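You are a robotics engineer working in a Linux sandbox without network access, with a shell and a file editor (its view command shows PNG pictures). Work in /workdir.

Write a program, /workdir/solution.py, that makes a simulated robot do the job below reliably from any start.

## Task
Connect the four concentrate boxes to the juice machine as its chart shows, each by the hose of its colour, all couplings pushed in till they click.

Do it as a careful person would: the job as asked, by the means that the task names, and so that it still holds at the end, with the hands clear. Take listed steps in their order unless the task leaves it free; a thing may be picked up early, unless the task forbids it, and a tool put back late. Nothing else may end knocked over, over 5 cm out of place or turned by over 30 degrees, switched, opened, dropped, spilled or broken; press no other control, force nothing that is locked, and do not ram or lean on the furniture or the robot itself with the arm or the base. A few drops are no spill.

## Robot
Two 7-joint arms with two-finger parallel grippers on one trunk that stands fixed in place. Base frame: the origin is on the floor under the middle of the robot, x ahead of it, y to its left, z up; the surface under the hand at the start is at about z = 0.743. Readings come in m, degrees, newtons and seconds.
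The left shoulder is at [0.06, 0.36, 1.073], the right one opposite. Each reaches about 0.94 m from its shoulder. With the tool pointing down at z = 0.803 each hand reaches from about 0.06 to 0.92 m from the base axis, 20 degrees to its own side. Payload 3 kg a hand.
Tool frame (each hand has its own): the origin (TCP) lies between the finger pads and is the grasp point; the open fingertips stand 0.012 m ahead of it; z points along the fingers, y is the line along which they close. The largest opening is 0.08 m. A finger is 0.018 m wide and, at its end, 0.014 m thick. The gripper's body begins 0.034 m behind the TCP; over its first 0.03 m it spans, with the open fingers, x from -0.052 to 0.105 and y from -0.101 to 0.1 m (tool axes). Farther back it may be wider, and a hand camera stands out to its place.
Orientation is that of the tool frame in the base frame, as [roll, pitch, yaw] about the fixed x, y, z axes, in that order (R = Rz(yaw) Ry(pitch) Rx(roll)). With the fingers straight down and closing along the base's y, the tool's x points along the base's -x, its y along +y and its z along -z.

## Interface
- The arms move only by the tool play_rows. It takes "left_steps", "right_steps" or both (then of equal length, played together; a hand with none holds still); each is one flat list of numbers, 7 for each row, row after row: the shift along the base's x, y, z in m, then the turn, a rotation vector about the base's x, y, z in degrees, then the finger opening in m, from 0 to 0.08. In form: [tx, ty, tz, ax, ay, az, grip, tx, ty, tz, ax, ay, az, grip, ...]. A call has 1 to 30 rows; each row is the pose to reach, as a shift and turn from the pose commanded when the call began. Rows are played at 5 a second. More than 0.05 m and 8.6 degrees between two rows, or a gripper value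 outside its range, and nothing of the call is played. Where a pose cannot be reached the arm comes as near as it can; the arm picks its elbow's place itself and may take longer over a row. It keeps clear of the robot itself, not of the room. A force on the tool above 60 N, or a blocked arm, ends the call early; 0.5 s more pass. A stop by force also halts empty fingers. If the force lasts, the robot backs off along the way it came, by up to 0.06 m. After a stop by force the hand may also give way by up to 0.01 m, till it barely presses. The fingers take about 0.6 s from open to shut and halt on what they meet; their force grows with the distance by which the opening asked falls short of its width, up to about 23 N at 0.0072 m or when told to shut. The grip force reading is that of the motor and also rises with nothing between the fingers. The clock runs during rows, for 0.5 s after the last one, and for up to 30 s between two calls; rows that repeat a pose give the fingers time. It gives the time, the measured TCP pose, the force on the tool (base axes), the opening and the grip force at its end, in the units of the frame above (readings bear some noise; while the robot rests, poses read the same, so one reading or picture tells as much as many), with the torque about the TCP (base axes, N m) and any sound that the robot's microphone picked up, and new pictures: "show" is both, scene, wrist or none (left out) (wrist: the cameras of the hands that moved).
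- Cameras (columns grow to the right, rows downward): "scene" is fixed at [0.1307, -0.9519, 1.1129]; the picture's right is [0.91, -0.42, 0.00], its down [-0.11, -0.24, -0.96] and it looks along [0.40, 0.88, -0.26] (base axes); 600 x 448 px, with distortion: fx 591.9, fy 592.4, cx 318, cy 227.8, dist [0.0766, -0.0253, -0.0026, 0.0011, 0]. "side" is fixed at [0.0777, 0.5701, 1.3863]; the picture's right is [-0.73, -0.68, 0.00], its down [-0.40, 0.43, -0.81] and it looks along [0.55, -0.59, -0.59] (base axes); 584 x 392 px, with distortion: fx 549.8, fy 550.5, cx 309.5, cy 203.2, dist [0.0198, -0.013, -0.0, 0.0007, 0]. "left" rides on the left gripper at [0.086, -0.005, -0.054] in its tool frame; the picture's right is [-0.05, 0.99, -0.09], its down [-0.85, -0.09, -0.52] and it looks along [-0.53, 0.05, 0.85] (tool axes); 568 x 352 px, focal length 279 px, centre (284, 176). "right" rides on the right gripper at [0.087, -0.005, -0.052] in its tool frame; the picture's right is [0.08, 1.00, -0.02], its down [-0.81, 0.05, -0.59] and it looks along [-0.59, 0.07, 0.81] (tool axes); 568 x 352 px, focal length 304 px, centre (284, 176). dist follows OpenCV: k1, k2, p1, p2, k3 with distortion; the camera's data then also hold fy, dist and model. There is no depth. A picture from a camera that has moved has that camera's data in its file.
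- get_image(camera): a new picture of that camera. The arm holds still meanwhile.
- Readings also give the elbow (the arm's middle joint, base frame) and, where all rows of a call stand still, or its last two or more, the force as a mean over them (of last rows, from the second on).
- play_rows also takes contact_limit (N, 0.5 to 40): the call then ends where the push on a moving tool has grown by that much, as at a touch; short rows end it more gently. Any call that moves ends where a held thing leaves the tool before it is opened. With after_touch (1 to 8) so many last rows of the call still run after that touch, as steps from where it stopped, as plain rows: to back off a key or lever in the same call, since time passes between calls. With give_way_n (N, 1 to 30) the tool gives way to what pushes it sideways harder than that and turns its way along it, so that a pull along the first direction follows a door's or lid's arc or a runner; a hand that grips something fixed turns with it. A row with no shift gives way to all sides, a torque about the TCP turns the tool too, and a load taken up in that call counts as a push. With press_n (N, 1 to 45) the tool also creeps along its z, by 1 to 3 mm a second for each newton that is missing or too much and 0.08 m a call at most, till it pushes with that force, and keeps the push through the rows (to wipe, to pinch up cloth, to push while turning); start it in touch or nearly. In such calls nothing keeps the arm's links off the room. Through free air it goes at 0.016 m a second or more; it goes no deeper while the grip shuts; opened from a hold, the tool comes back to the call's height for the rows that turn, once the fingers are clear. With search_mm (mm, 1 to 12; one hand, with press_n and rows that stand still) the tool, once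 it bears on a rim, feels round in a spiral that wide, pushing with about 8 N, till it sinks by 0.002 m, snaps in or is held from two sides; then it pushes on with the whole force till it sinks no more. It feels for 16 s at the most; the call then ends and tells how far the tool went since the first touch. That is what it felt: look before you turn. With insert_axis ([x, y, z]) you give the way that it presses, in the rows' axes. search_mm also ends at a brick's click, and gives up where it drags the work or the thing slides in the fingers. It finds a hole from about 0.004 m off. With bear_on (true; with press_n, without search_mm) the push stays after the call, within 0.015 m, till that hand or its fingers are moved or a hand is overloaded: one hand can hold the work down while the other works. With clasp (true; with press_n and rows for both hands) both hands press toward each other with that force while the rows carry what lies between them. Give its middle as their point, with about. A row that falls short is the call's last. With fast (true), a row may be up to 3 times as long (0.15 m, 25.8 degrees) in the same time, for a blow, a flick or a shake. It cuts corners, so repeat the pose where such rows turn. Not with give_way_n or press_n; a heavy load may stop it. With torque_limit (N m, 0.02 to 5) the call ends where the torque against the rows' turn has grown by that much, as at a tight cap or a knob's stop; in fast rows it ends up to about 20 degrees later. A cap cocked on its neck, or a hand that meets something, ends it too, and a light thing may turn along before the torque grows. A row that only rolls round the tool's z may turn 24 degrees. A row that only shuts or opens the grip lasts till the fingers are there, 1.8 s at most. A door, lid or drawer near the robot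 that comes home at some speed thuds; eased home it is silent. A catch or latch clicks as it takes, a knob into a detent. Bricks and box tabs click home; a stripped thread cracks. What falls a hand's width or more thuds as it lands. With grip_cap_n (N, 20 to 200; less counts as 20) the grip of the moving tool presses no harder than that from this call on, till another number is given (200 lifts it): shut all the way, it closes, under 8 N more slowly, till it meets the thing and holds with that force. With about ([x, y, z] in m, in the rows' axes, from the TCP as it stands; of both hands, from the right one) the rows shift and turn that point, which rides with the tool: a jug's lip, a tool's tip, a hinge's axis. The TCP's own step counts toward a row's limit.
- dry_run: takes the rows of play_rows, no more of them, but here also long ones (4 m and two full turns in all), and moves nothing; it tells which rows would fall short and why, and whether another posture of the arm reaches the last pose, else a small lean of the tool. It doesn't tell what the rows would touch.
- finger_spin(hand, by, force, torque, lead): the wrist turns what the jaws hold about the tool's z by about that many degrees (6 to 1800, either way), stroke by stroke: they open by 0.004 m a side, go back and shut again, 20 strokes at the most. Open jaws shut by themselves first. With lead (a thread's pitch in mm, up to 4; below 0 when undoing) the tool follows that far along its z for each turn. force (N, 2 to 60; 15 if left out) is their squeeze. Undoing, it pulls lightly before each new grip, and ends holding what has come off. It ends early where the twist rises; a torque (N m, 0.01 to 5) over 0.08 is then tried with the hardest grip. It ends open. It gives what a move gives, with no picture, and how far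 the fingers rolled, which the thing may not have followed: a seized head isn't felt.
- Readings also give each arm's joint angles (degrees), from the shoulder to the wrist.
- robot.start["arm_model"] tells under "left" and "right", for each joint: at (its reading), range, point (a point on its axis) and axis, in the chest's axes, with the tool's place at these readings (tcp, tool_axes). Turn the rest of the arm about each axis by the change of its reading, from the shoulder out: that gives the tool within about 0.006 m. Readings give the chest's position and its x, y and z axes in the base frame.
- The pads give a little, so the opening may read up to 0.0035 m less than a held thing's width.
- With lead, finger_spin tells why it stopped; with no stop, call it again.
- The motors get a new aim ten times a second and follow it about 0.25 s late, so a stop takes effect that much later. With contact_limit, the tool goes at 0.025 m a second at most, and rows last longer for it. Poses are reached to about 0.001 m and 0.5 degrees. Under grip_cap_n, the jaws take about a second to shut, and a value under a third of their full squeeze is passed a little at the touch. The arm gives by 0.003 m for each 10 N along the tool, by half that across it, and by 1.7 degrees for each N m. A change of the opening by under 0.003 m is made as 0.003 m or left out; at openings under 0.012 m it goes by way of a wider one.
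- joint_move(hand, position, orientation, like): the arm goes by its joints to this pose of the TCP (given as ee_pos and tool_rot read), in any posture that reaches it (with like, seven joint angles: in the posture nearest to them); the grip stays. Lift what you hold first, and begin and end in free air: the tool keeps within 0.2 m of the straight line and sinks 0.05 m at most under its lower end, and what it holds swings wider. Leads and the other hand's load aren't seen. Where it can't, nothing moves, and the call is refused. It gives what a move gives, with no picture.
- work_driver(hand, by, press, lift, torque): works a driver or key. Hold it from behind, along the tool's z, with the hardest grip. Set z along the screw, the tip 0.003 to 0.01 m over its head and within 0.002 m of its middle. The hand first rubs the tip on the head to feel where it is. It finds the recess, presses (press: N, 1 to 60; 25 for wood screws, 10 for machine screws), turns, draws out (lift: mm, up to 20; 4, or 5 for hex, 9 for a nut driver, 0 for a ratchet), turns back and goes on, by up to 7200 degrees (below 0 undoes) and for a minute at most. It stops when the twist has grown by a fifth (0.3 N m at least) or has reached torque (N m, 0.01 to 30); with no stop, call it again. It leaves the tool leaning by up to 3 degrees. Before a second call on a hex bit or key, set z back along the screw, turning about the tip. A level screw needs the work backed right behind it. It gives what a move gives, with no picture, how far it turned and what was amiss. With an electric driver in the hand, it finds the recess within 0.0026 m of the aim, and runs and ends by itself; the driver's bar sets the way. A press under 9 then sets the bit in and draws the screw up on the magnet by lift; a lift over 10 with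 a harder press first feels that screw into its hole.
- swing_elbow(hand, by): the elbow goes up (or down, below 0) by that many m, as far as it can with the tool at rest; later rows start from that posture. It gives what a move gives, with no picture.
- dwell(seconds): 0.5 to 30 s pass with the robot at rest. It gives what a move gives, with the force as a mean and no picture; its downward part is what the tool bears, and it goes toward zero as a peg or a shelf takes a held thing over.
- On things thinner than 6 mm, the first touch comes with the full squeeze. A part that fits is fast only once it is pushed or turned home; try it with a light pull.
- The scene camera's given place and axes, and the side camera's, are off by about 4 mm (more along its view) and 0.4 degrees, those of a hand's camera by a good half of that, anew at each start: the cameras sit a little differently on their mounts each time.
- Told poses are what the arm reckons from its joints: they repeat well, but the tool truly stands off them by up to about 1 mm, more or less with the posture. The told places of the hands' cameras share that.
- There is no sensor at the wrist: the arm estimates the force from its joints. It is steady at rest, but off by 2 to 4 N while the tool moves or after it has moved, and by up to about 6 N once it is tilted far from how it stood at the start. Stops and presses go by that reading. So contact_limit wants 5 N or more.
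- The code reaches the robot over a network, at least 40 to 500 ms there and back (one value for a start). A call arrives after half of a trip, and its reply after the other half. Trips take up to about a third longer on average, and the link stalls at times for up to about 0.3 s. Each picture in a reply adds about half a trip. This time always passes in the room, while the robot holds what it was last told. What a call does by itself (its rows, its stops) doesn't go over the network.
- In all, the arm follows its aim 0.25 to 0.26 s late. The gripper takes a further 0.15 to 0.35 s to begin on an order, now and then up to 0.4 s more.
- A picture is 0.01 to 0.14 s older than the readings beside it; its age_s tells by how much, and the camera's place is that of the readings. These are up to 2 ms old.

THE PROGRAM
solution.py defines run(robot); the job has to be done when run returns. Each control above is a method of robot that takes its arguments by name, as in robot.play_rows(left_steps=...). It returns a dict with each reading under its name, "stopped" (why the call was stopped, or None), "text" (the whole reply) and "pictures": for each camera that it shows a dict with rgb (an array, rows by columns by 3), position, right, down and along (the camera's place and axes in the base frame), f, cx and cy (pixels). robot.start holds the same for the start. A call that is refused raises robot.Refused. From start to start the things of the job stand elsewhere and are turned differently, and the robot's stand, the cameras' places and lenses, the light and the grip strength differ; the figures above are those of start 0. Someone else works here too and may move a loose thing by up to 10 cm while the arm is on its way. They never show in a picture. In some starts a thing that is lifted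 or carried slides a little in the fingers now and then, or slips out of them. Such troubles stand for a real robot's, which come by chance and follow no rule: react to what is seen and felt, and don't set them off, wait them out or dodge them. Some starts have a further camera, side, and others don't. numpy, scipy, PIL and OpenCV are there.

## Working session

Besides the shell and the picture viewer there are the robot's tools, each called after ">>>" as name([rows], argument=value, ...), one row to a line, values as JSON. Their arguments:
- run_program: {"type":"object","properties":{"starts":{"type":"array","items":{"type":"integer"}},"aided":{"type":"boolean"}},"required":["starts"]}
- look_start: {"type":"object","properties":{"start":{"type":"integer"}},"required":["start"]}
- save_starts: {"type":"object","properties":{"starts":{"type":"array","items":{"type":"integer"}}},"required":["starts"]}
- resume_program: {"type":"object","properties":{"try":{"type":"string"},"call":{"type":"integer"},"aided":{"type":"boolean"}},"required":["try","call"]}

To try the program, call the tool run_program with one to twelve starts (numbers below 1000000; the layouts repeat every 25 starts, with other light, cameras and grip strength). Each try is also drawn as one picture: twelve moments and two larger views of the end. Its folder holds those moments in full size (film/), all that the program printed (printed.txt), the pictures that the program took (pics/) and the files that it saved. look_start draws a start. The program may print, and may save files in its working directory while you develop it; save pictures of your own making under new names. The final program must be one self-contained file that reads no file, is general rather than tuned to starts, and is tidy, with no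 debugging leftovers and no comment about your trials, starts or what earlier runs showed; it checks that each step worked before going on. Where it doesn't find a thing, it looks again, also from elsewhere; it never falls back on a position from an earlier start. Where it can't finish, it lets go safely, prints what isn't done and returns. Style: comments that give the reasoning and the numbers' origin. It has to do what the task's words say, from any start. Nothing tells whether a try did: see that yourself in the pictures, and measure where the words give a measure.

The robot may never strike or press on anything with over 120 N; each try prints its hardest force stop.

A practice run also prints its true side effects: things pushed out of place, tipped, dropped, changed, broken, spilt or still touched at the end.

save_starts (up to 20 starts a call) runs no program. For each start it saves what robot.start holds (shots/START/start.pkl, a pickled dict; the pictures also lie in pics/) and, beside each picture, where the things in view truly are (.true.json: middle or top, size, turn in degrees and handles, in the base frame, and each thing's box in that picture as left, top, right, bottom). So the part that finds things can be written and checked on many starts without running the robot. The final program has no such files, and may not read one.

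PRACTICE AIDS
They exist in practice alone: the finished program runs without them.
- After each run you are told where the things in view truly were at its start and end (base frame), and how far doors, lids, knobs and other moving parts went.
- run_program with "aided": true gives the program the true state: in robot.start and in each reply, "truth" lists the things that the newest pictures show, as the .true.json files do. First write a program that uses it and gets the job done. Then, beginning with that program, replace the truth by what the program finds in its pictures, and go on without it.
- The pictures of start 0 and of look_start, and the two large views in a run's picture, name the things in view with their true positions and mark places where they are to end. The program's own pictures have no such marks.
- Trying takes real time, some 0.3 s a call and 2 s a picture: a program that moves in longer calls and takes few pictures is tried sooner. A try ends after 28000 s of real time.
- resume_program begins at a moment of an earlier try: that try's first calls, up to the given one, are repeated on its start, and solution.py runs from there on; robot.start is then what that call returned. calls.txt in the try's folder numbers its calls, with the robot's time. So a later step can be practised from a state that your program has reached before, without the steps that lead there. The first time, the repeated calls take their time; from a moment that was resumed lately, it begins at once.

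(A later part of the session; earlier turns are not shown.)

View /workdir/view/a.png

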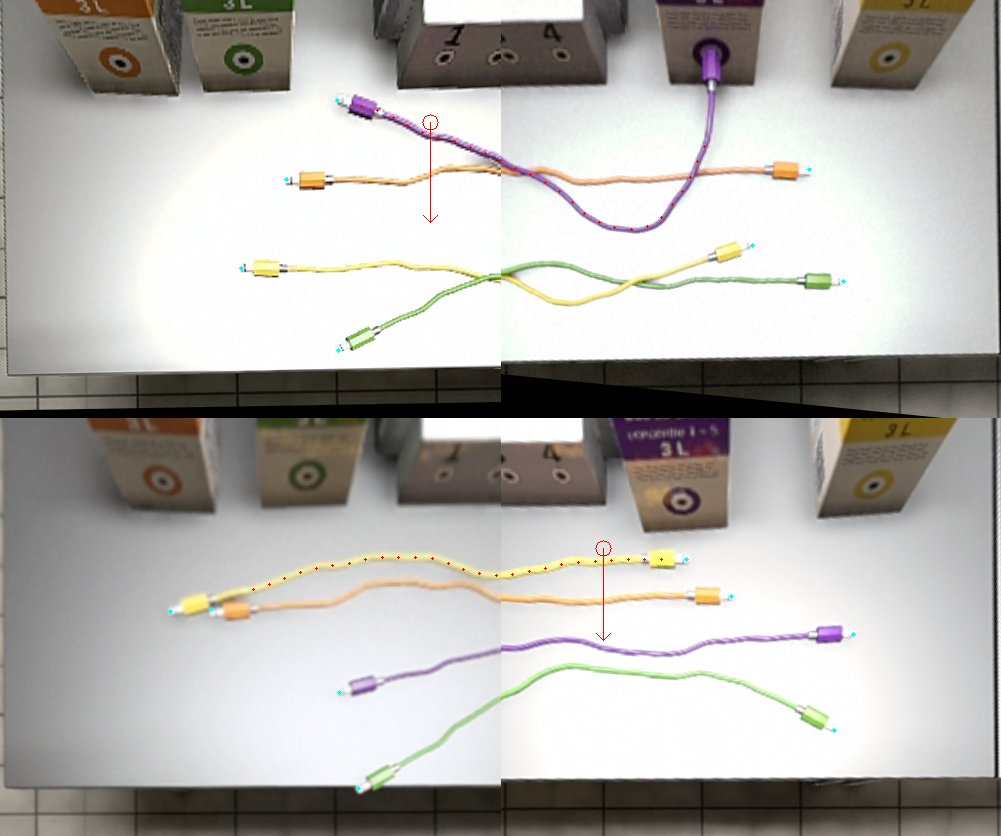

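```bash
cd /workdir && wc -l src/*.py && cat src/a_head.py src/b_see.py
```

```text
  113 src/a_head.py
  272 src/b_see.py
  175 src/c_move.py
  206 src/d_push.py
   36 src/dev_tail.py
  299 src/e_bench.py
  194 src/f_grip.py
  248 src/g_job.py
 1543 total
"""Connect four concentrate boxes to the juice machine, each by the hose of its colour."""
import contextlib
import itertools
from dataclasses import dataclass

import cv2
import numpy as np
from scipy import ndimage
from scipy.spatial.transform import Rotation

UP = np.array([0.0, 0.0, 1.0])
HANDS = {"left": 1, "right": -1}  # the sign of y on each hand's side
COLOURS = ("orange", "yellow", "green", "purple")  # by rising hue

# Sizes of the parts in m, by triangulation from the hand cameras and by touch.
BOX_DEPTH, BOX_WIDTH, BOX_HEIGHT = 0.16, 0.105, 0.188
HOLE_HEIGHT = 0.05  # of ports and box sockets alike
HEX_LENGTH, HEX_WIDTH, NIPPLE_LENGTH = 0.030, 0.018, 0.016
HOSE_LENGTH, HOSE_WIDTH = 0.52, 0.007

# Once the machine is found, everything is reckoned in its frame: the origin lies on the table
# under the middle of the port block's face, x leads into the machine and y to the left.
PORT_Y = (0.087, 0.029, -0.029, -0.087)  # ports 1 to 4
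ROW_Z = (0.325, 0.271, 0.217, 0.163)  # chart rows 1 to 4
CHART_X = 0.046
RAIL_X, RAIL_END_Y = 0.159, 0.46  # the fixed rail behind the boxes
FOOT_X, FOOT_END_Y = 0.138, 0.178  # the machine's bolted feet stand out in front of it
EDGE_X, EDGE_Y = -0.336, 0.6  # the table's front and side edges
# Outlines on the table are rectangles: x, y, heading, half length, half width.
CABINET = np.array([0.246, 0, 0, 0.2, 0.154])
PORT_BLOCK = np.array([0.023, 0, 0, 0.023, 0.124])


# ---------------------------------------------------------------------------------- geometry

def direction(heading):
    """The level unit vector at a heading in degrees, or at each of many."""
    angle = np.radians(heading)
    return np.stack([np.cos(angle), np.sin(angle), np.zeros_like(angle)], -1)


def heading_of(vector):
    return np.degrees(np.arctan2(vector[..., 1], vector[..., 0]))


def wrap(angle, period=360):
    return (angle + period / 2) % period - period / 2


def steps(low, high, step):
    """From low to high, both included."""
    return np.arange(low, high + step / 2, step)


def ramp(value, low, high):
    return np.clip((value - low) / (high - low), 0, 1)


@dataclass
class Frame:
    """An upright frame: a place and a heading in degrees."""
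    origin: np.ndarray
    heading: float = 0.0

    @property
    def axes(self):
        return np.array([direction(self.heading), direction(self.heading + 90), UP])

    def world(self, points):
        return self.origin + np.asarray(points) @ self.axes

    def local(self, points):
        return (np.asarray(points) - self.origin) @ self.axes.T


def grid(x, y, z):
    """All points with these coordinates; two ranges and one number make a plane."""
    return np.squeeze(np.stack(np.meshgrid(x, y, z, indexing="ij"), -1))


def overhang(places, margin=0.0):
    """How far places lie beyond the table's edges, or a margin inside them."""
    beyond = np.maximum(EDGE_X - places[..., 0], np.abs(places[..., 1]) - EDGE_Y)
    return np.maximum(0, beyond + margin)


def rectangle(place, heading, back, front, half_width):
    """The outline that reaches from back to front of a place along a heading; also for arrays."""
    middle = place[..., :2] + direction(heading)[..., :2] * (front + back) / 2
    parts = (middle[..., 0], middle[..., 1], heading, (front - back) / 2, half_width)
    return np.stack(np.broadcast_arrays(*parts), -1)


def box_outline(place, heading):
    return rectangle(place, heading, -BOX_DEPTH / 2, BOX_DEPTH / 2, BOX_WIDTH / 2)


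def gap(outlines, obstacles):
    """The gap from each outline to the nearest obstacle, along the best separating axis; below 0
    where they overlap."""
    def beyond_sides(one, other):
        x, y, heading, length, width = np.moveaxis(one, -1, 0)
        dx, dy = other[..., 0] - x, other[..., 1] - y
        own, turn = np.radians(heading), np.radians(other[..., 2] - heading)
        cos, sin = np.abs(np.cos(turn)), np.abs(np.sin(turn))
        return np.maximum(
            np.abs(dx * np.cos(own) + dy * np.sin(own)) - length - other[..., 3] * cos - other[..., 4] * sin,
            np.abs(dy * np.cos(own) - dx * np.sin(own)) - width - other[..., 3] * sin - other[..., 4] * cos)

    return np.min([np.maximum(beyond_sides(outlines, obstacle), beyond_sides(obstacle, outlines))
                   for obstacle in obstacles], 0)


# ------------------------------------------------------------------------------------ seeing

SURE_COUPLING = 0.62  # the match of a bare piece of hose stays below this


class View:
    """A hand camera's picture that can be read at points given in a frame."""

    def __init__(self, picture, frame, cast=1.0, offset=0.0):
        self.axes = np.array([picture["right"], picture["down"], picture["along"]]) @ frame.axes.T
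        self.position = frame.local(picture["position"]) - offset * self.axes[0]
        # The told centre counts from the picture's corner, indices from the first pixel's middle.
        self.focal, self.centre = picture["f"], np.array([picture["cx"], picture["cy"]]) - 0.5
        rgb = np.asarray(picture["rgb"], np.float32)
        # The colour cast is divided out, less so near 255, where clipping has already removed it.
        self.rgb = np.float32(rgb / (cast + (1 - cast) * (rgb / 255) ** 12))
        self.layers = colour_layers(self.rgb)

    def pixels(self, points):
        seen = (np.asarray(points) - self.position) @ self.axes.T
        return seen[..., :2] / np.maximum(seen[..., 2:], 1e-3) * self.focal + self.centre

    def read(self, points, image=None):
        """The picture, or a layer of its size, at a grid of points; 0 where out of view."""
        at = np.float32(self.pixels(points))
        return cv2.remap(self.rgb if image is None else image, at, None, cv2.INTER_LINEAR)

    def distance(self, points):
        """How far points are; 10 m more outside the picture or in its last quarter, where the
        fingers are."""
        share = self.pixels(points) / self.rgb.shape[1::-1]
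        hidden = ((share < 0) | (share > [1, 0.75])).any(-1)
        return np.linalg.norm(points - self.position, axis=-1) + 10 * hidden

    def blank(self, corners, keep=None):
        """Take a convex thing out of the colour layers, or out of all but one."""
        pixels = np.clip(self.pixels(corners.reshape(-1, 3)), -20000, 20000)
        for colour in self.layers.keys() - {keep}:
            cv2.fillConvexPoly(self.layers[colour], cv2.convexHull(np.int32(pixels)), 0)


def nearest_view(views, point):
    return min(views, key=lambda view: np.linalg.norm(view.position - point))


def paint_at(views, colours, points):
    """How clearly a grid of points has one of these colours, each in the nearest view of it."""
    nearest = np.argmin([view.distance(points) for view in views], 0)
    return np.choose(nearest, [view.read(points, sum(view.layers[name] for name in colours)) for view in views])


def colour_layers(rgb):
    """For each colour, from 0 to 1, how clearly each pixel has it."""
    hue, saturation, value = cv2.split(cv2.cvtColor(rgb, cv2.COLOR_RGB2HSV))
    vivid = ramp(saturation, 0.08, 0.33) * ramp(saturation * value, 15, 40)
    # Floor tiles and bare cardboard are faintly warm, so warm colours have to be stronger.
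    warm = ramp(saturation, 0.12, 0.42) * ramp(saturation * value, 35, 65) * (hue > 10) * (hue < 75)
    # Bright light shifts orange toward yellow, so the border between them rises with it.
    yellow = ramp(hue - 8.5 * ramp(value, 120, 220), 33, 39)
    layers = (warm * (1 - yellow), warm * yellow,
              vivid * (hue >= 75) * (hue < 150), vivid * (hue > 250) * (hue < 320))
    return dict(zip(COLOURS, np.float32(layers)))


def colour_cast(view):
    """A camera's colour cast, from the grey steel of the table."""
    table = view.read(grid(steps(-0.32, -0.08, 0.004), steps(-0.55, 0.55, 0.004), 0))
    high, low = table.max(2), table.min(2)
    grey = table[(low > 0.6 * high) & (high > 60) & (high < 235)]
    return np.median(grey / grey.mean(1, keepdims=True), 0) if len(grey) else 1.0


def main_hue(rgb):
    """The hue of a patch's paint; lettering covers less than half of it."""
    hue, saturation, value = cv2.split(cv2.cvtColor(rgb, cv2.COLOR_RGB2HSV))
    purity = saturation * value / (value + 40)
    return np.median(hue[purity >= np.median(purity)])


def by_hue(hues):
    """Which of four hues is each colour's, by their order; None unless they are four distinct ones."""
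    if len(hues) != len(COLOURS) or np.diff(np.sort(hues)).min() < 8:
        return None
    return dict(zip(COLOURS, np.argsort(hues)))


def match(image, template, mask=None):
    """Normalised correlation of a template at each place where it lies wholly in the image."""
    mask = None if mask is None else np.uint8(mask)
    score = cv2.matchTemplate(image, np.float32(template), cv2.TM_CCOEFF_NORMED, mask=mask)
    return np.where(np.abs(score) <= 1, score, 0)


def cover(image, template):
    """The image's mean under a template, at the same places as match."""
    return cv2.matchTemplate(image, np.float32(template / template.sum()), cv2.TM_CCORR)


def peaks(score, cells_apart, least):
    return np.argwhere((score == ndimage.maximum_filter(score, int(cells_apart))) & (score > least))


def distinct(fits, apart):
    """Of (score, frame) pairs, best first, those that don't lie near a better one."""
    kept = []
    for score, frame in sorted(fits, key=lambda fit: -fit[0]):
        if all(np.linalg.norm(frame.origin - other.origin) > apart for _, other in kept):
            kept.append((score, frame))
    return kept


def best_of(fits):
    """The frame of the best of some (score, frame) pairs; None if there are none."""
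    return max(fits, key=lambda fit: fit[0], default=(0, None))[1]


def padded(offsets, span):
    """The range that a template of this span covers when shifted by each of the offsets."""
    return offsets[0] + span[0] + (span[1] - span[0]) * np.arange(len(offsets) + len(span) - 1)


def camera_offset(view, pose):
    """How far too much to the right a camera's place is told: as far as its own black fingertips,
    wide open with their middles 45.5 mm from the TCP, seem to be off, beyond their usual -0.8 mm."""
    step = 0.00025
    y, shifts = steps(-0.063, 0.063, step), steps(-0.007, 0.007, step)
    tips = grid(0.009, padded(shifts, y), steps(0, 0.008, step))
    rgb = view.read(pose.at + tips @ pose.rotation.as_matrix().T)
    brightness = np.log(rgb.max(2) + 5).mean(1, keepdims=True)
    off_finger = np.abs(np.abs(y[:, None]) - 0.0455)
    score = match(brightness, ramp(off_finger, 0.004, 0.006), off_finger < 0.009)
    log('offset', shifts[score.argmax()], score.max())  #dev
    return shifts[score.argmax()] + 0.0008 if score.max() > 0.45 else 0.0


def fit_chart(views, guess, turns, xs, y_reach, z_reach, step):
    """Machine frames near a guess in which the chart's pattern of ink fits, with their scores."""
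    y, z = steps(-0.14, 0.14, step), steps(0.133, 0.359, step)
    Y, Z = np.meshgrid(y, z, indexing="ij")
    off_row = np.min([np.abs(Z - row) for row in ROW_Z], 0)
    off_number, off_label = np.abs(Y - 0.1105), np.abs(Y + 0.056)
    ink = (off_row < 0.0225) & ((off_number < 0.0215) | (off_label < 0.078))
    ink |= (off_row < 0.005) & (np.abs(Y) < 0.13) | (Z > 0.356)  # joining lines, heading
    lettering = (off_row < 0.019) & ((off_number < 0.015) | (off_label < 0.052))
    ys, zs = steps(-y_reach, y_reach, step), steps(-z_reach, z_reach, step)
    paleness = [view.rgb.min(2) for view in views]  # every ink is dark in some channel
    for turn, x in itertools.product(turns, xs):
        frame = Frame(guess.origin, guess.heading + turn)
        plane = frame.world(grid(CHART_X + x, padded(ys, y), padded(zs, z)))
        scores = np.array([match(view.read(plane, pale), ~ink, ~lettering)
                           for view, pale in zip(views, paleness)])
        # The cameras disagree on heights by up to 1 cm, so each fits its own.
        score, height = scores.max(2).mean(0), zs[scores.argmax(2)].mean(0)
        best = score.argmax()
        yield score[best], Frame(frame.world([x, ys[best], height[best]]), frame.heading)


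def find_machine(views):
    """The machine's frame, or None if its chart isn't seen."""
    ahead = Frame(np.array([0.78, 0.0, 0.743]))  # within reach, at the told height of the table
    rough = best_of(fit_chart(views, ahead, steps(-30, 30, 6), steps(-0.24, 0.24, 0.012), 0.6, 0.03, 0.005))
    fine = fit_chart(views, rough, steps(-5, 5, 0.5), steps(-0.012, 0.012, 0.002), 0.012, 0.012, 0.0015)
    return best_of(fit for fit in fine if fit[0] > 0.55)


def read_chart(views):
    """The index of the port for each colour, or None if the labels aren't clear."""
    labels = [grid(CHART_X, steps(-0.13, 0.018, 0.002), z + steps(-0.019, 0.019, 0.002)) for z in ROW_Z]
    return by_hue([main_hue(np.vstack([view.read(label) for view in views])) for label in labels])


def fit_boxes(view, guess, turns, reach, step):
    """Frames near a guess in which a box's top, coloured with a white tape along it, fits."""
    x, y = steps(-0.088, 0.088, step), steps(-0.06, 0.06, step)
    X, Y = np.meshgrid(x, y, indexing="ij")
    top, middle = (np.abs(X) < BOX_DEPTH / 2) & (np.abs(Y) < BOX_WIDTH / 2), np.abs(Y) < 0.021
    shifts = steps(-reach, reach, step)
    # The light comes from above, so a top is paler than the sides, but much brighter.
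    value, paleness = view.rgb.max(2), view.rgb.min(2)
    paint = ramp(value - paleness, 10, 45) * value
    for turn in turns:
        frame = Frame(guess.origin, guess.heading + turn)
        plane = frame.world(grid(padded(shifts, x), padded(shifts, y), BOX_HEIGHT))
        painted, pale = view.read(plane, paint), view.read(plane, paleness)
        score = (match(painted, top & ~middle) + match(pale, top & middle, top | middle)) / 2
        score *= ramp(cover(painted, top & ~middle), 0, 80)
        for i, j in peaks(score, 0.1 / step, 0.45):
            yield score[i, j], Frame(frame.world([shifts[i], shifts[j], 0]), frame.heading)


def box_hue(view, box):
    """A number that orders boxes as their colours. Glare blurs the tops' orange and yellow, which
    the sides keep apart at 24 and 44 degrees; other hues there may be reflections."""
    x, y, _ = box.local(view.position)
    across, band = steps(-0.045, 0.045, 0.003), steps(0.115, 0.175, 0.003)
    side = (grid(np.sign(x) * BOX_DEPTH / 2, across, band) if abs(x) > abs(y)
            else grid(across, np.sign(y) * BOX_WIDTH / 2, band))
    top = grid(across, [-0.045, -0.037, -0.03, 0.03, 0.037, 0.045], BOX_HEIGHT)
    top_hue, side_hue = (main_hue(view.read(box.world(patch))) for patch in (top, side))
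    return max(top_hue, 60) + min(side_hue, 45)


def find_boxes(views):
    """By colour, the frame under each box's middle, with x from its socket to its back; None
    unless all four are seen."""
    rough = [fit for view in views
             for fit in fit_boxes(view, Frame(np.zeros(3)), steps(-90, 80, 10), 0.7, 0.008)]
    fine = [fit for _, guess in distinct(rough, 0.1)[:6]
            for fit in fit_boxes(nearest_view(views, guess.origin), guess, steps(-10, 10, 1), 0.018, 0.001)]
    # A box's ends look alike from above; the socket is in the one toward the table's front.
    boxes = [Frame(box.origin, wrap(box.heading, 180)) for score, box in distinct(fine, 0.1)[:4] if score > 0.6]
    order = by_hue([box_hue(nearest_view(views, box.origin), box) for box in boxes])
    log('boxes', ' | '.join('%.2f h%.0f %.3f %.3f %.0f' % (s, box_hue(nearest_view(views, b.origin), b), *b.origin[:2], wrap(b.heading, 180)) for s, b in sorted(distinct(fine, .1), key=lambda f: -f[1].origin[1])))  #dev
    return order and {colour: boxes[index] for colour, index in order.items()}


def fit_couplings(view, colour, middle, headings, x_reach, y_reach, step, least=SURE_COUPLING):
    """Frames in a level area in which a coupling of a colour fits, with their scores. A
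    coupling's frame lies in the middle of its hexagon and heads for the nipple."""
    span = steps(-0.042, 0.042, step)
    xs, ys = steps(-x_reach, x_reach, step), steps(-y_reach, y_reach, step)
    image = view.read(middle + grid(padded(xs, span), padded(ys, span), 0), view.layers[colour])
    scores = []
    for heading in headings:
        X, Y, _ = np.moveaxis(Frame(np.zeros(3), heading).local(grid(span, span, 0)), -1, 0)
        hexagon = ramp(HEX_LENGTH / 2 - np.abs(X), -step, step) * ramp(0.0102 - np.abs(Y), -step, step)
        # Behind the hexagon come 10 mm of bare ferrule, then the hose; the nipple is white.
        hose = (X < -0.025) * ramp(HOSE_WIDTH / 2 - np.abs(Y), -0.002, 0.002)
        near = (X > -0.04) & (X < 0.034) & (np.abs(Y) < np.where(np.abs(X) < 0.024, 0.017, 0.008))
        near &= (np.abs(X) > 0.015) | (np.abs(Y) > 0.004)  # the upper flat may glare white
        scores.append(match(image, hexagon + hose, near) * ramp(cover(image, hexagon * near), 0.1, 0.3))
    best, which = np.max(scores, 0), np.argmax(scores, 0)
    for i, j in peaks(best, 0.03 / step, least):
        yield best[i, j], Frame(middle + [xs[i], ys[j], 0], headings[which[i, j]])


def find_socket(view, guess):
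    """The socket near a guess, a pale ring of 23 mm round a dark hole, or None."""
    step = 0.0005
    span, ys, zs = (steps(-reach, reach, step) for reach in (0.014, 0.02, 0.012))
    radius = np.hypot(*np.meshgrid(span, span))
    ring = ramp(radius, 0.004, 0.006) * ramp(radius, 0.0125, 0.0105)
    face = view.read(guess.world(grid(0, padded(ys, span), padded(zs, span))), view.rgb.min(2))
    score = match(face, ring, radius < 0.014)
    log('socket %.2f' % score.max(), [(round(ys[i], 4), round(zs[j], 4)) for i, j in np.argwhere(score == score.max())])  #dev
    return best_of((score[i, j], Frame(guess.world([0, ys[i], 0]), guess.heading))
                   for i, j in peaks(score, len(ys), 0.55))


def filling(views, colour, hole):
    """How clearly a coupling of a colour stands out of a hole. Only the rear of its hexagon
    counts, since a socket has a halo of the same colour."""
    rear = hole.world(grid(steps(-0.028, -0.02, 0.002), steps(-0.024, 0.024, 0.002), 0))
    return cover(paint_at(views, [colour], rear), np.ones((5, 7))).max()


def trace_hose(views, colour, coupling):
    """Points 1 cm apart from a coupling's middle along its hose, while that is seen on the table."""
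    points = list(coupling.world(grid(-steps(0, 0.03, 0.01), 0, 0)))
    heading, unseen = coupling.heading + 180, 0
    turns, ahead = steps(-45, 45, 3), steps(0.006, 0.03, 0.003)
    # Other hoses hide a few cm of it at most.
    while len(points) < 100 * HOSE_LENGTH and unseen < 5 and not overhang(points[-1]):
        rays = points[-1] + direction(heading + turns)[:, None] * ahead[:, None]
        support = np.average(paint_at(views, [colour], rays), 1, 1 / ahead) - np.abs(turns) / 300
        unseen = 0 if support.max() > 0.2 else unseen + 1
        heading += 0 if unseen else turns[support.argmax()]
        sag = min(0.003, points[-1][2] - HEX_WIDTH / 2)  # from a hole down to the table
        points.append(points[-1] + 0.01 * direction(heading) - sag * UP)
    return np.array(points[:len(points) - unseen])
```

```bash
cd /workdir && cat src/c_move.py src/d_push.py
```

```text
# ------------------------------------------------------------------------------------ moving

FINGERS_DOWN = Rotation.from_euler("y", 180, degrees=True)
GIVE = 0.00025  # how far arm and pads yield to a level push, in m for each N
OVER_BOXES, TRAVEL_HEIGHT = 0.16, 0.25  # from where the gripper's body, and the whole hand, clears them


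@dataclass
class Pose:
    """A tool pose. The fingers point down and lean by tilt toward the heading, by roll to its
    left; they close across the heading, and the camera trails behind."""
    at: np.ndarray
    heading: float
    tilt: float = 0.0
    roll: float = 0.0

    @property
    def rotation(self):
        angles = [self.heading, -self.tilt, self.roll]
        return Rotation.from_euler("ZYX", angles, degrees=True) * FINGERS_DOWN

    def shifted(self, by):
        return Pose(self.at + by, self.heading, self.tilt, self.roll)

    def at_height(self, z):
        return self.shifted((z - self.at[2]) * UP)

    def upright(self, z):
        """With the fingers straight down and the hand over the same ground. The arm travels and
        turns like this: a leaning hand takes the wrist through its straight pose, where it flips."""
        return Pose(self.at - self.tilt / 1000 * direction(self.heading), self.heading).at_height(z)

    def way_to(self, goal, step):
        """Poses up to the goal, at most step m and 8 degrees apart (a row may turn 8.6)."""
        start, end = (np.array([*pose.at, pose.heading, pose.tilt, pose.roll]) for pose in (self, goal))
        change = end - start
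        turn = np.hypot(abs(change[3]) + abs(change[5]), change[4])
        count = int(max(np.linalg.norm(change[:3]) / step, turn / 8)) + 1
        return [Pose(row[:3], *row[3:]) for row in np.linspace(start, end, count + 1)[1:]]


def camera_pose(place, heading, tilt):
    """The tool pose that puts the hand's camera at a place."""
    pose = Pose(np.asarray(place), heading, tilt)
    return pose.shifted(-pose.rotation.apply([0.086, -0.005, -0.053]))


def camera_outline(at, heading, tilt):
    return rectangle(at, heading, -0.12 - tilt / 1000, -0.03, 0.048)


def hand_room(at, heading, tilt, obstacles):
    """How far a low hand stays off some obstacles. Its outline from above was found by touch: the
    wide body, a lug in front of it and the camera behind; higher up, the wrist leans out further."""
    parts = (rectangle(at, heading, -0.035 - tilt / 900, 0.03 - tilt / 1100, 0.102),
             rectangle(at, heading, 0, 0.053 - tilt / 1000, 0.025),
             camera_outline(at, heading, tilt))
    wrist = rectangle(at, heading + 180 * (tilt >= 0), abs(tilt) / 600, 0.07 + abs(tilt) / 220, 0.07)
    return np.min([gap(part, obstacles) for part in parts] + [gap(wrist, [CABINET])], 0)


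class Arms:
    """The robot, moved by poses in a frame, with its latest readings."""

    def __init__(self, robot):
        self.robot, self.last = robot, robot.start
        self.model = robot.start["arm_model"]
        self.frame = Frame(np.zeros(3))
        self.opening = dict.fromkeys(HANDS, 0.08)
        self.heard = {"snap": 0, "pop": 0}  # couplings that went home, and that came off

    def pose(self, hand):
        rotation = Rotation.from_euler("xyz", self.last[f"{hand}_tool_rot"], degrees=True)
        heading, pitch, roll = (rotation * FINGERS_DOWN.inv()).as_euler("ZYX", degrees=True)
        at = self.frame.local(self.last[f"{hand}_ee_pos"])
        return Pose(at, self.unwound(hand, at, heading - self.frame.heading), -pitch, roll)

    def gap(self, hand):
        return self.last[f"{hand}_finger_gap"]

    def force(self, hand):
        return self.frame.axes @ self.last[f"{hand}_force"]

    def shoulder(self, hand):
        return self.frame.local(np.add(self.last["chest position"], self.model[hand]["point"][0]))

    def easy_heading(self, hand, at):
        """The heading at which the wrist's last joint is in mid range: with the fingers down, that
        joint reads the heading less the bearing from the shoulder, mirrored on the right."""
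        return HANDS[hand] * np.mean(self.model[hand]["range"][-1]) + heading_of(at - self.shoulder(hand))

    def unwound(self, hand, at, heading):
        """The same heading, as the number that the wrist gets to without passing its limit."""
        easy = self.easy_heading(hand, at)
        return easy + wrap(heading - easy)

    def reserve(self, hand, at, heading, tilt):
        """How far inside the arm's reach poses lie, in m; a degree of the wrist counts as 1 mm.
        The lengths and angles are those of the arm's model, with the elbow up."""
        lean = np.radians(tilt)
        flange = at - 0.207 * (np.sin(lean) * direction(heading) - np.cos(lean) * UP)
        twist = np.abs(wrap(heading - self.easy_heading(hand, flange)))
        span = flange - self.shoulder(hand)
        outward = np.arctan(np.tan(lean) * np.cos(np.radians(heading - heading_of(span))))
        ahead = np.hypot(span[..., 0], span[..., 1]) - 0.088 * np.cos(outward)
        down = 0.088 * np.sin(outward) - span[..., 2]
        stretch = np.hypot(ahead, down)  # to the wrist, by an upper arm of 0.327 and a forearm of 0.393
        slope = np.arctan2(down, ahead) + np.arccos(np.minimum(1, (stretch + 0.0475 / stretch) / 0.786))
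        bend = np.degrees(slope + outward) + 12 - 90  # backward, from the forearm's axis
        return np.min([0.703 - stretch, stretch - 0.22, (152 - twist) / 1000, (28 - bend) / 1000], 0)

    def access(self, hand, at, heading, tilt):
        """The reserve at poses and, for low ones, at the upright poses that the hand comes down from."""
        over = (at - tilt / 1000 * direction(heading)) * [1, 1, 0] + TRAVEL_HEIGHT * UP
        above = np.where(at[..., 2] < OVER_BOXES, self.reserve(hand, over, heading, 0), np.inf)
        return np.minimum(self.reserve(hand, at, heading, tilt), above)

    def play(self, paths, step=0.045, hold=0, **options):
        """Take each hand through its poses, then rest for hold rows. False if one fell short."""
        rows = {}
        for hand, path in paths.items():
            rows[hand] = [self.pose(hand)]
            for goal in path:
                goal = Pose(goal.at, self.unwound(hand, goal.at, goal.heading), goal.tilt, goal.roll)
                rows[hand] += rows[hand][-1].way_to(goal, step)
        count = max(map(len, rows.values())) + hold
        # 20 rows a call keep its whole turn under the 180 degrees that a rotation vector can tell.
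        for first in range(1, count, 20):
            call = {}
            for hand, poses in rows.items():
                poses = poses + poses[-1:] * (count - len(poses))
                start = poses[first - 1]
                call[f"{hand}_steps"] = [
                    float(number) for pose in poses[first:first + 20] for number in (
                        *(pose.at - start.at) @ self.frame.axes,
                        *(pose.rotation * start.rotation.inv()).as_rotvec(degrees=True) @ self.frame.axes,
                        self.opening[hand])]
            self.last = self.robot.play_rows(**call, **options)
            trace_call(self, paths, options, first + 20 >= count)  #dev
            for sound, line in itertools.product(self.heard, self.last["text"].splitlines()):
                self.heard[sound] += "heard" in line and sound in line
            if self.last["stopped"] or "out of reach" in self.last["text"]:
                return False
        return True

    def move(self, hand, *path, **options):
        return self.play({hand: path}, **options)

    def feel(self, hand, *path):
        """Move slowly, as is due among things, and stop at a touch or a taut hose."""
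        return self.move(hand, *path, step=0.02, contact_limit=11)

    def grip(self, hand, opening):
        self.opening[hand] = opening
        self.move(hand, hold=1)

    def untwist(self, hand, pose):
        """Rows let the upper arm and forearm drift about their own axes, in the end to their limits.
        In free air, take up a pose with a posture like the one at the start."""
        twists = np.take(self.last[f"{hand}_joint angles"], [2, 4])
        miss = self.pose(hand).at - pose.at
        if (np.abs(twists).max() > 25 or np.linalg.norm(miss) > 0.01) and max(miss[0], -miss[2]) < 0.12:
            rotation = Pose(pose.at, pose.heading + self.frame.heading, pose.tilt).rotation
            with contextlib.suppress(self.robot.Refused):
                self.last = self.robot.joint_move(
                    hand=hand, position=self.frame.world(pose.at).tolist(),
                    orientation=rotation.as_euler("xyz", degrees=True).tolist(), like=self.model[hand]["at"])
            log('  untwist', hand, twists); trace_call(self, {hand: [pose]}, {})  #dev

    def picture(self, hand):
        reply = self.robot.get_image(camera=hand)
        trace_picture(self, hand, reply)  #dev
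        return reply["pictures"][hand]


# ------------------------------------------------------------------- planning pushes on boxes
# A box slides at 8 to 17 N and a coupling takes up to 20 N to click, so each box has to stand
# square against the rail. It is too wide to grip; the shut fingertips push it there.

# Tilt and height of the pushing tool: low, or else with the gripper's body above the boxes and
# only the fingers beside them. Any but the lowest push could tip a box over its long edge.
PUSH_STYLES = ((42, 0.08), (42, 0.11), (25, 0.178), (8, 0.172), (-34, 0.184))
# The hand is always turned off the face's normal, so that one finger touches, with its corner. That
# holds by friction up to a slant of about 30 degrees; two fingers flat on a face chatter and skid.
PUSH_SKEWS, PUSH_SLANTS = (-60, -35, -18, 18, 35, 60), (-28, -15, 0, 15, 28)
PUSH_STEP, RUN_UP = 0.005, 3  # a push starts so many steps, twice the cameras' error, off the box
FRICTION_RADIUS = 0.095  # a box bears on its corners
LONGEST_SPAN = 0.465  # from port to socket; the hose is 0.52 m long and needs two bends


@dataclass
class Push:
    colour: str
    hand: str
    opening: float
    touch: np.ndarray
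    path: list  # of tool poses, a step apart
    result: Frame
    effort: float


def slot_limits(port):
    """Between which y a box is in reach of its hose and has at least 2 cm of rail behind it."""
    outmost = RAIL_END_Y + BOX_WIDTH / 2 - 0.02
    return np.clip(PORT_Y[port] + np.array([-1, 1]) * LONGEST_SPAN, -outmost, outmost)


def dot(a, b):
    return (a * b).sum(-1)


def cross(a, b):
    return a[..., 0] * b[..., 1] - a[..., 1] * b[..., 0]


def turned(points, heading):
    return points[..., :1] * direction(heading) + points[..., 1:2] * direction(heading + 90)


def hind_corner(place, heading):
    """From a box's middle to the corner that meets the rail or a foot first, and the slack left there."""
    corners = np.array([BOX_DEPTH * direction(heading) + BOX_WIDTH * direction(heading + side) for side in (90, -90)]) / 2
    x, y, _ = np.moveaxis(place + corners, -1, 0)
    slack = np.where(np.abs(y) < FOOT_END_Y, FOOT_X, RAIL_X) - x
    return np.where((slack[0] < slack[1])[..., None], *corners), slack.min(0)


def is_backed(place, heading, turn=2, play=0.005):
    """Whether a box stands square against the rail or a foot."""
    return (np.abs(heading) < turn) & (hind_corner(place, heading)[1] < play)


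def held_back(shift, spin, corner, facing, touching):
    """What a wall that faces some way leaves of a box's motion: it holds the corner that touches it
    still, or lets it slip with a friction of 0.7 (35 degrees)."""
    lever, normal = np.cross(UP, corner) / FRICTION_RADIUS, direction(facing)
    speed = shift + np.cross(UP, corner) * spin[:, None]
    holding = lever * (dot(lever, speed) / (1 + dot(lever, lever)))[:, None] - speed
    way = direction(facing + np.clip(wrap(heading_of(holding) - facing), -35, 35))
    size = -dot(speed, normal) / (dot(way, normal) + dot(lever, normal) * dot(lever, way))
    reaction = way * (np.maximum(size, 0) * touching)[:, None]
    return shift + reaction, spin + cross(corner, reaction) / FRICTION_RADIUS ** 2


def slide(box, contacts, forces):
    """Places and headings, step by step, of a box that is pushed slowly at each of some points in
    some direction (both in its own frame), and the share of the push that still moves it. It moves
    along the sum of the forces and turns by their torque over the square of the friction radius."""
    place, heading = np.tile(box.origin, (len(forces), 1)), np.full(len(forces), float(box.heading))
    track, outward = [(place, heading, np.ones(len(forces)))], np.copysign(90, box.origin[1])
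    for _ in range(44):
        shift, arm = direction(heading + forces), turned(contacts, heading)
        spin = cross(arm, shift) / FRICTION_RADIUS ** 2
        # The inner rear corner may meet the machine's side.
        inner = (BOX_DEPTH * direction(heading) + BOX_WIDTH * direction(heading - outward)) / 2
        on_side = gap(rectangle(place + inner, 0, 0, 0, 0), [CABINET]) < 0.002
        shift, spin = held_back(shift, spin, inner, outward, on_side)
        # With the hind corner past the rail's end, that end meets the box's back, or nothing does.
        corner, slack = hind_corner(place, heading)
        past = np.maximum(0, np.abs((place + corner)[:, 1]) - RAIL_END_Y + 0.012) * np.sign(place[:, 1])
        missed = past * heading > 0
        inset = (past * ~missed)[:, None] * direction(heading + 90)
        shift, spin = held_back(shift, spin, corner - inset, 180, (slack + inset[:, 0] < 0) & ~missed)
        ease = np.hypot(np.linalg.norm(shift, axis=1), spin * FRICTION_RADIUS)
        # A box wedges between both, and hooks behind the rail's end unless that corner comes forward.
        ease *= ~(on_side & (dot(shift + np.cross(UP, inner) * spin[:, None], direction(outward)) < -0.1))
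        ease *= ~(missed & (slack < 0.007) & (shift[:, 0] - corner[:, 1] * spin > -0.3))
        scale = PUSH_STEP / np.maximum(np.linalg.norm(shift + np.cross(UP, arm) * spin[:, None], axis=1), 0.4)
        place, heading = place + shift * scale[:, None], heading + np.degrees(spin * scale)
        track.append((place, heading, ease))
    return map(np.array, zip(*track))


def work_left(colour, place, heading, others, ports):
    """About how many pushes a box still needs."""
    def slot(place, heading):  # pushed on its front, it slides to the rail and turns about its corner
        corner, slack = hind_corner(place, heading)
        return (place + corner)[..., 1] + slack * np.sin(np.radians(heading)) + cross(corner, direction(heading))

    y = slot(place, heading)
    allowed = np.clip(np.copysign(np.maximum(np.abs(y), CABINET[4] + BOX_WIDTH / 2), y), *slot_limits(ports[colour]))
    astray = np.abs(y - allowed)
    done = is_backed(place, heading) & (astray < 0.005)
    for other in others:  # a box that still has to turn needs more room
        astray += np.maximum(0, BOX_WIDTH + np.abs(heading) / 3000 - np.abs(allowed - slot(other.origin, other.heading)))
    # Beyond 30 degrees a push on its front may no longer right it, and it takes several short pulls.
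    return np.where(done, 0, 1.5 + np.abs(heading) / 30 + np.maximum(0, np.abs(heading) - 30) / 8 + astray / 0.03)


def good_pushes(arms, colour, boxes, ports, tried):
    """The most promising pushes on one box that keep box and hand clear of everything else."""
    faces, contacts, slants = [], [], []
    for face, share, slant in itertools.product((0, 90, -90, 180), (-1, -0.5, 0, 0.5, 1), PUSH_SLANTS):
        depth, width = (BOX_DEPTH, BOX_WIDTH) if face % 180 == 0 else (BOX_WIDTH, BOX_DEPTH)
        contacts.append(turned(np.array([-depth / 2, share * (width / 2 - 0.018)]), face))
        faces.append(face)
        slants.append(slant)
    faces, contacts, slants = np.array(faces), np.array(contacts), np.array(slants)
    place, heading, ease = slide(boxes[colour], contacts, faces + slants)
    others = [box for name, box in boxes.items() if name != colour]
    obstacles = [box_outline(box.origin, box.heading) for box in others] + [CABINET]
    # Where there is no other way, a box may nudge its neighbour aside or glance off the machine.
    overlap = np.maximum.accumulate(np.maximum(0, 0.002 - gap(box_outline(place, heading), obstacles + [PORT_BLOCK])))
    # A slanted push would slip then.
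    free = (ease > 0.5) & (overlap < np.where(np.abs(slants) > 20, 0.003, 0.035)) & (np.abs(heading) < 85)
    free &= (np.abs(place[..., 1]) < np.maximum(EDGE_Y - 0.065, np.abs(place[0, :, 1]) + 0.001))
    free &= place[..., 0] > np.minimum(-0.015, place[0, :, 0] - 0.015)  # the hoses lie further forward
    touch, facing = place + turned(contacts, heading), heading + faces
    # Where a wall takes part of the push, the finger has to lead by the arm's give, or it slips.
    touch += 0.012 * np.maximum.accumulate(ramp(ease, 1, 0))[..., None] * direction(facing)
    travel = PUSH_STEP * np.arange(len(place))[:, None]
    # A push across a box could tip it over unless it is low, or short and off centre, where it turns it.
    across, nudge = np.abs(np.sin(np.radians(faces + slants))), (np.abs(contacts[:, 0]) > 0.02) & (travel < 0.052)
    toil = np.maximum.accumulate(ramp(ease, 0.65, 0.5))
    left = work_left(colour, place, heading, others, ports)
    hand = "left" if boxes[colour].origin[1] > 0 else "right"
    options = []
    for (tilt, height), skew in itertools.product(PUSH_STYLES, PUSH_SKEWS):
        aim, opening = facing + skew, 0.04 if height < OVER_BOXES else 0.004  # spread out past the lug
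        at = touch - fingertip_lead(abs(tilt)) * direction(aim) + height * UP
        at += np.sign(skew) * (opening / 2 + 0.012) * direction(aim + 90)
        everything = obstacles + [box_outline(place, heading)] + [PORT_BLOCK] * (height < 0.1)
        if height < OVER_BOXES:
            clear = (hand_room(at, aim, tilt, everything) > 0.005) & (at[..., 0] < RAIL_X)
        else:
            clear = gap(rectangle(at, aim, -0.03 - tilt / 2500, 0.012, 0.02), obstacles) > 0.006
            clear &= tilt < 15 or gap(camera_outline(at, aim, tilt), everything) > 0  # leaning lowers it
        clear &= (hand_room(at, aim, tilt, [CABINET]) > 0.012) & ((height * across < 0.085) | nudge)
        possible = np.logical_and.accumulate(free & clear & (arms.access(hand, at, aim, tilt) > 0))
        effort = 0.6 + 2 * travel + (slants / 42) ** 4 + abs(skew) / 300 + 5 * height + overlap / 0.025
        effort += toil * (1 + (slants / 15) ** 2) + 0.5 * (height > 0.1) * across
        # A box that turns less than foreseen mustn't come to lie flat on the fingers.
        effort += ramp(np.sign(skew) * (heading[0] - heading), abs(skew) - 15, abs(skew))
        effort += ramp(np.abs(place[..., 1]), RAIL_END_Y - 0.02, RAIL_END_Y + 0.04)
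        for push in tried:  # if it could be made again, it has come to nothing
            effort += np.linalg.norm(touch[0] - push.touch, axis=1) < 0.012
            effort += np.linalg.norm(at[0] - push.path[RUN_UP].at, axis=1) < 0.012
        # Pushes shorter than the cameras' error might not touch at all.
        total = np.where(possible & ((travel > 0.012) | (left == 0)), left + effort, np.inf)
        options += [(total[end, k], k, end, at, aim, tilt, opening, effort[end, k])
                    for k, end in enumerate(total.argmin(0)) if np.isfinite(total[end, k])]
    pushes = {}
    for _, k, end, at, aim, tilt, opening, effort in sorted(options, key=lambda option: option[0]):
        # One push for each face and sense of turning keeps the choice varied.
        kind = (faces[k], np.round((heading[end, k] - heading[0, k]) / 15), np.round(place[end, k, 1] / 0.025))
        if kind not in pushes and len(pushes) < 16:
            path = [Pose(at[i, k], aim[i, k], tilt) for i in range(end + 1)]
            path[:0] = [path[0].shifted(i * PUSH_STEP * direction(facing[0, k])) for i in range(-RUN_UP, 0)]
            pushes[kind] = Push(colour, hand, opening, touch[0, k], path, Frame(place[end, k], heading[end, k]), effort)
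    return pushes.values()


def fingertip_lead(tilt):
    """How far the fingertips' front edge stands ahead of the TCP."""
    return 0.012 * np.sin(np.radians(tilt)) + 0.009 * np.cos(np.radians(tilt))


def plan_pushes(arms, boxes, movable, ports, tried):
    """A short series of pushes that backs the movable boxes, or gets nearest to it: a best-first search."""
    def plan(pushes, state):
        left = sum(work_left(colour, state[colour].origin, state[colour].heading,
                             [box for name, box in state.items() if name != colour], ports)
                   for colour in movable)
        return 1.2 * left + sum(push.effort for push in pushes), left, pushes, state

    def cell(state):
        return tuple(np.round([[*state[colour].origin / 0.02, state[colour].heading / 10] for colour in movable]).flat)

    queue, visited = [plan([], boxes)], {}
    while queue and len(visited) < 80:
        queue.sort(key=lambda entry: entry[0])
        _, left, pushes, state = queue.pop(0)
        if left == 0:
            return pushes
        if cell(state) not in visited:
            visited[cell(state)] = (left + len(pushes) / 5 if pushes else np.inf, pushes)
            queue += [plan(pushes + [push], {**state, colour: push.result})
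                      for colour in movable for push in good_pushes(arms, colour, state, ports, tried)]
    return min(visited.values(), key=lambda entry: entry[0])[1]
```

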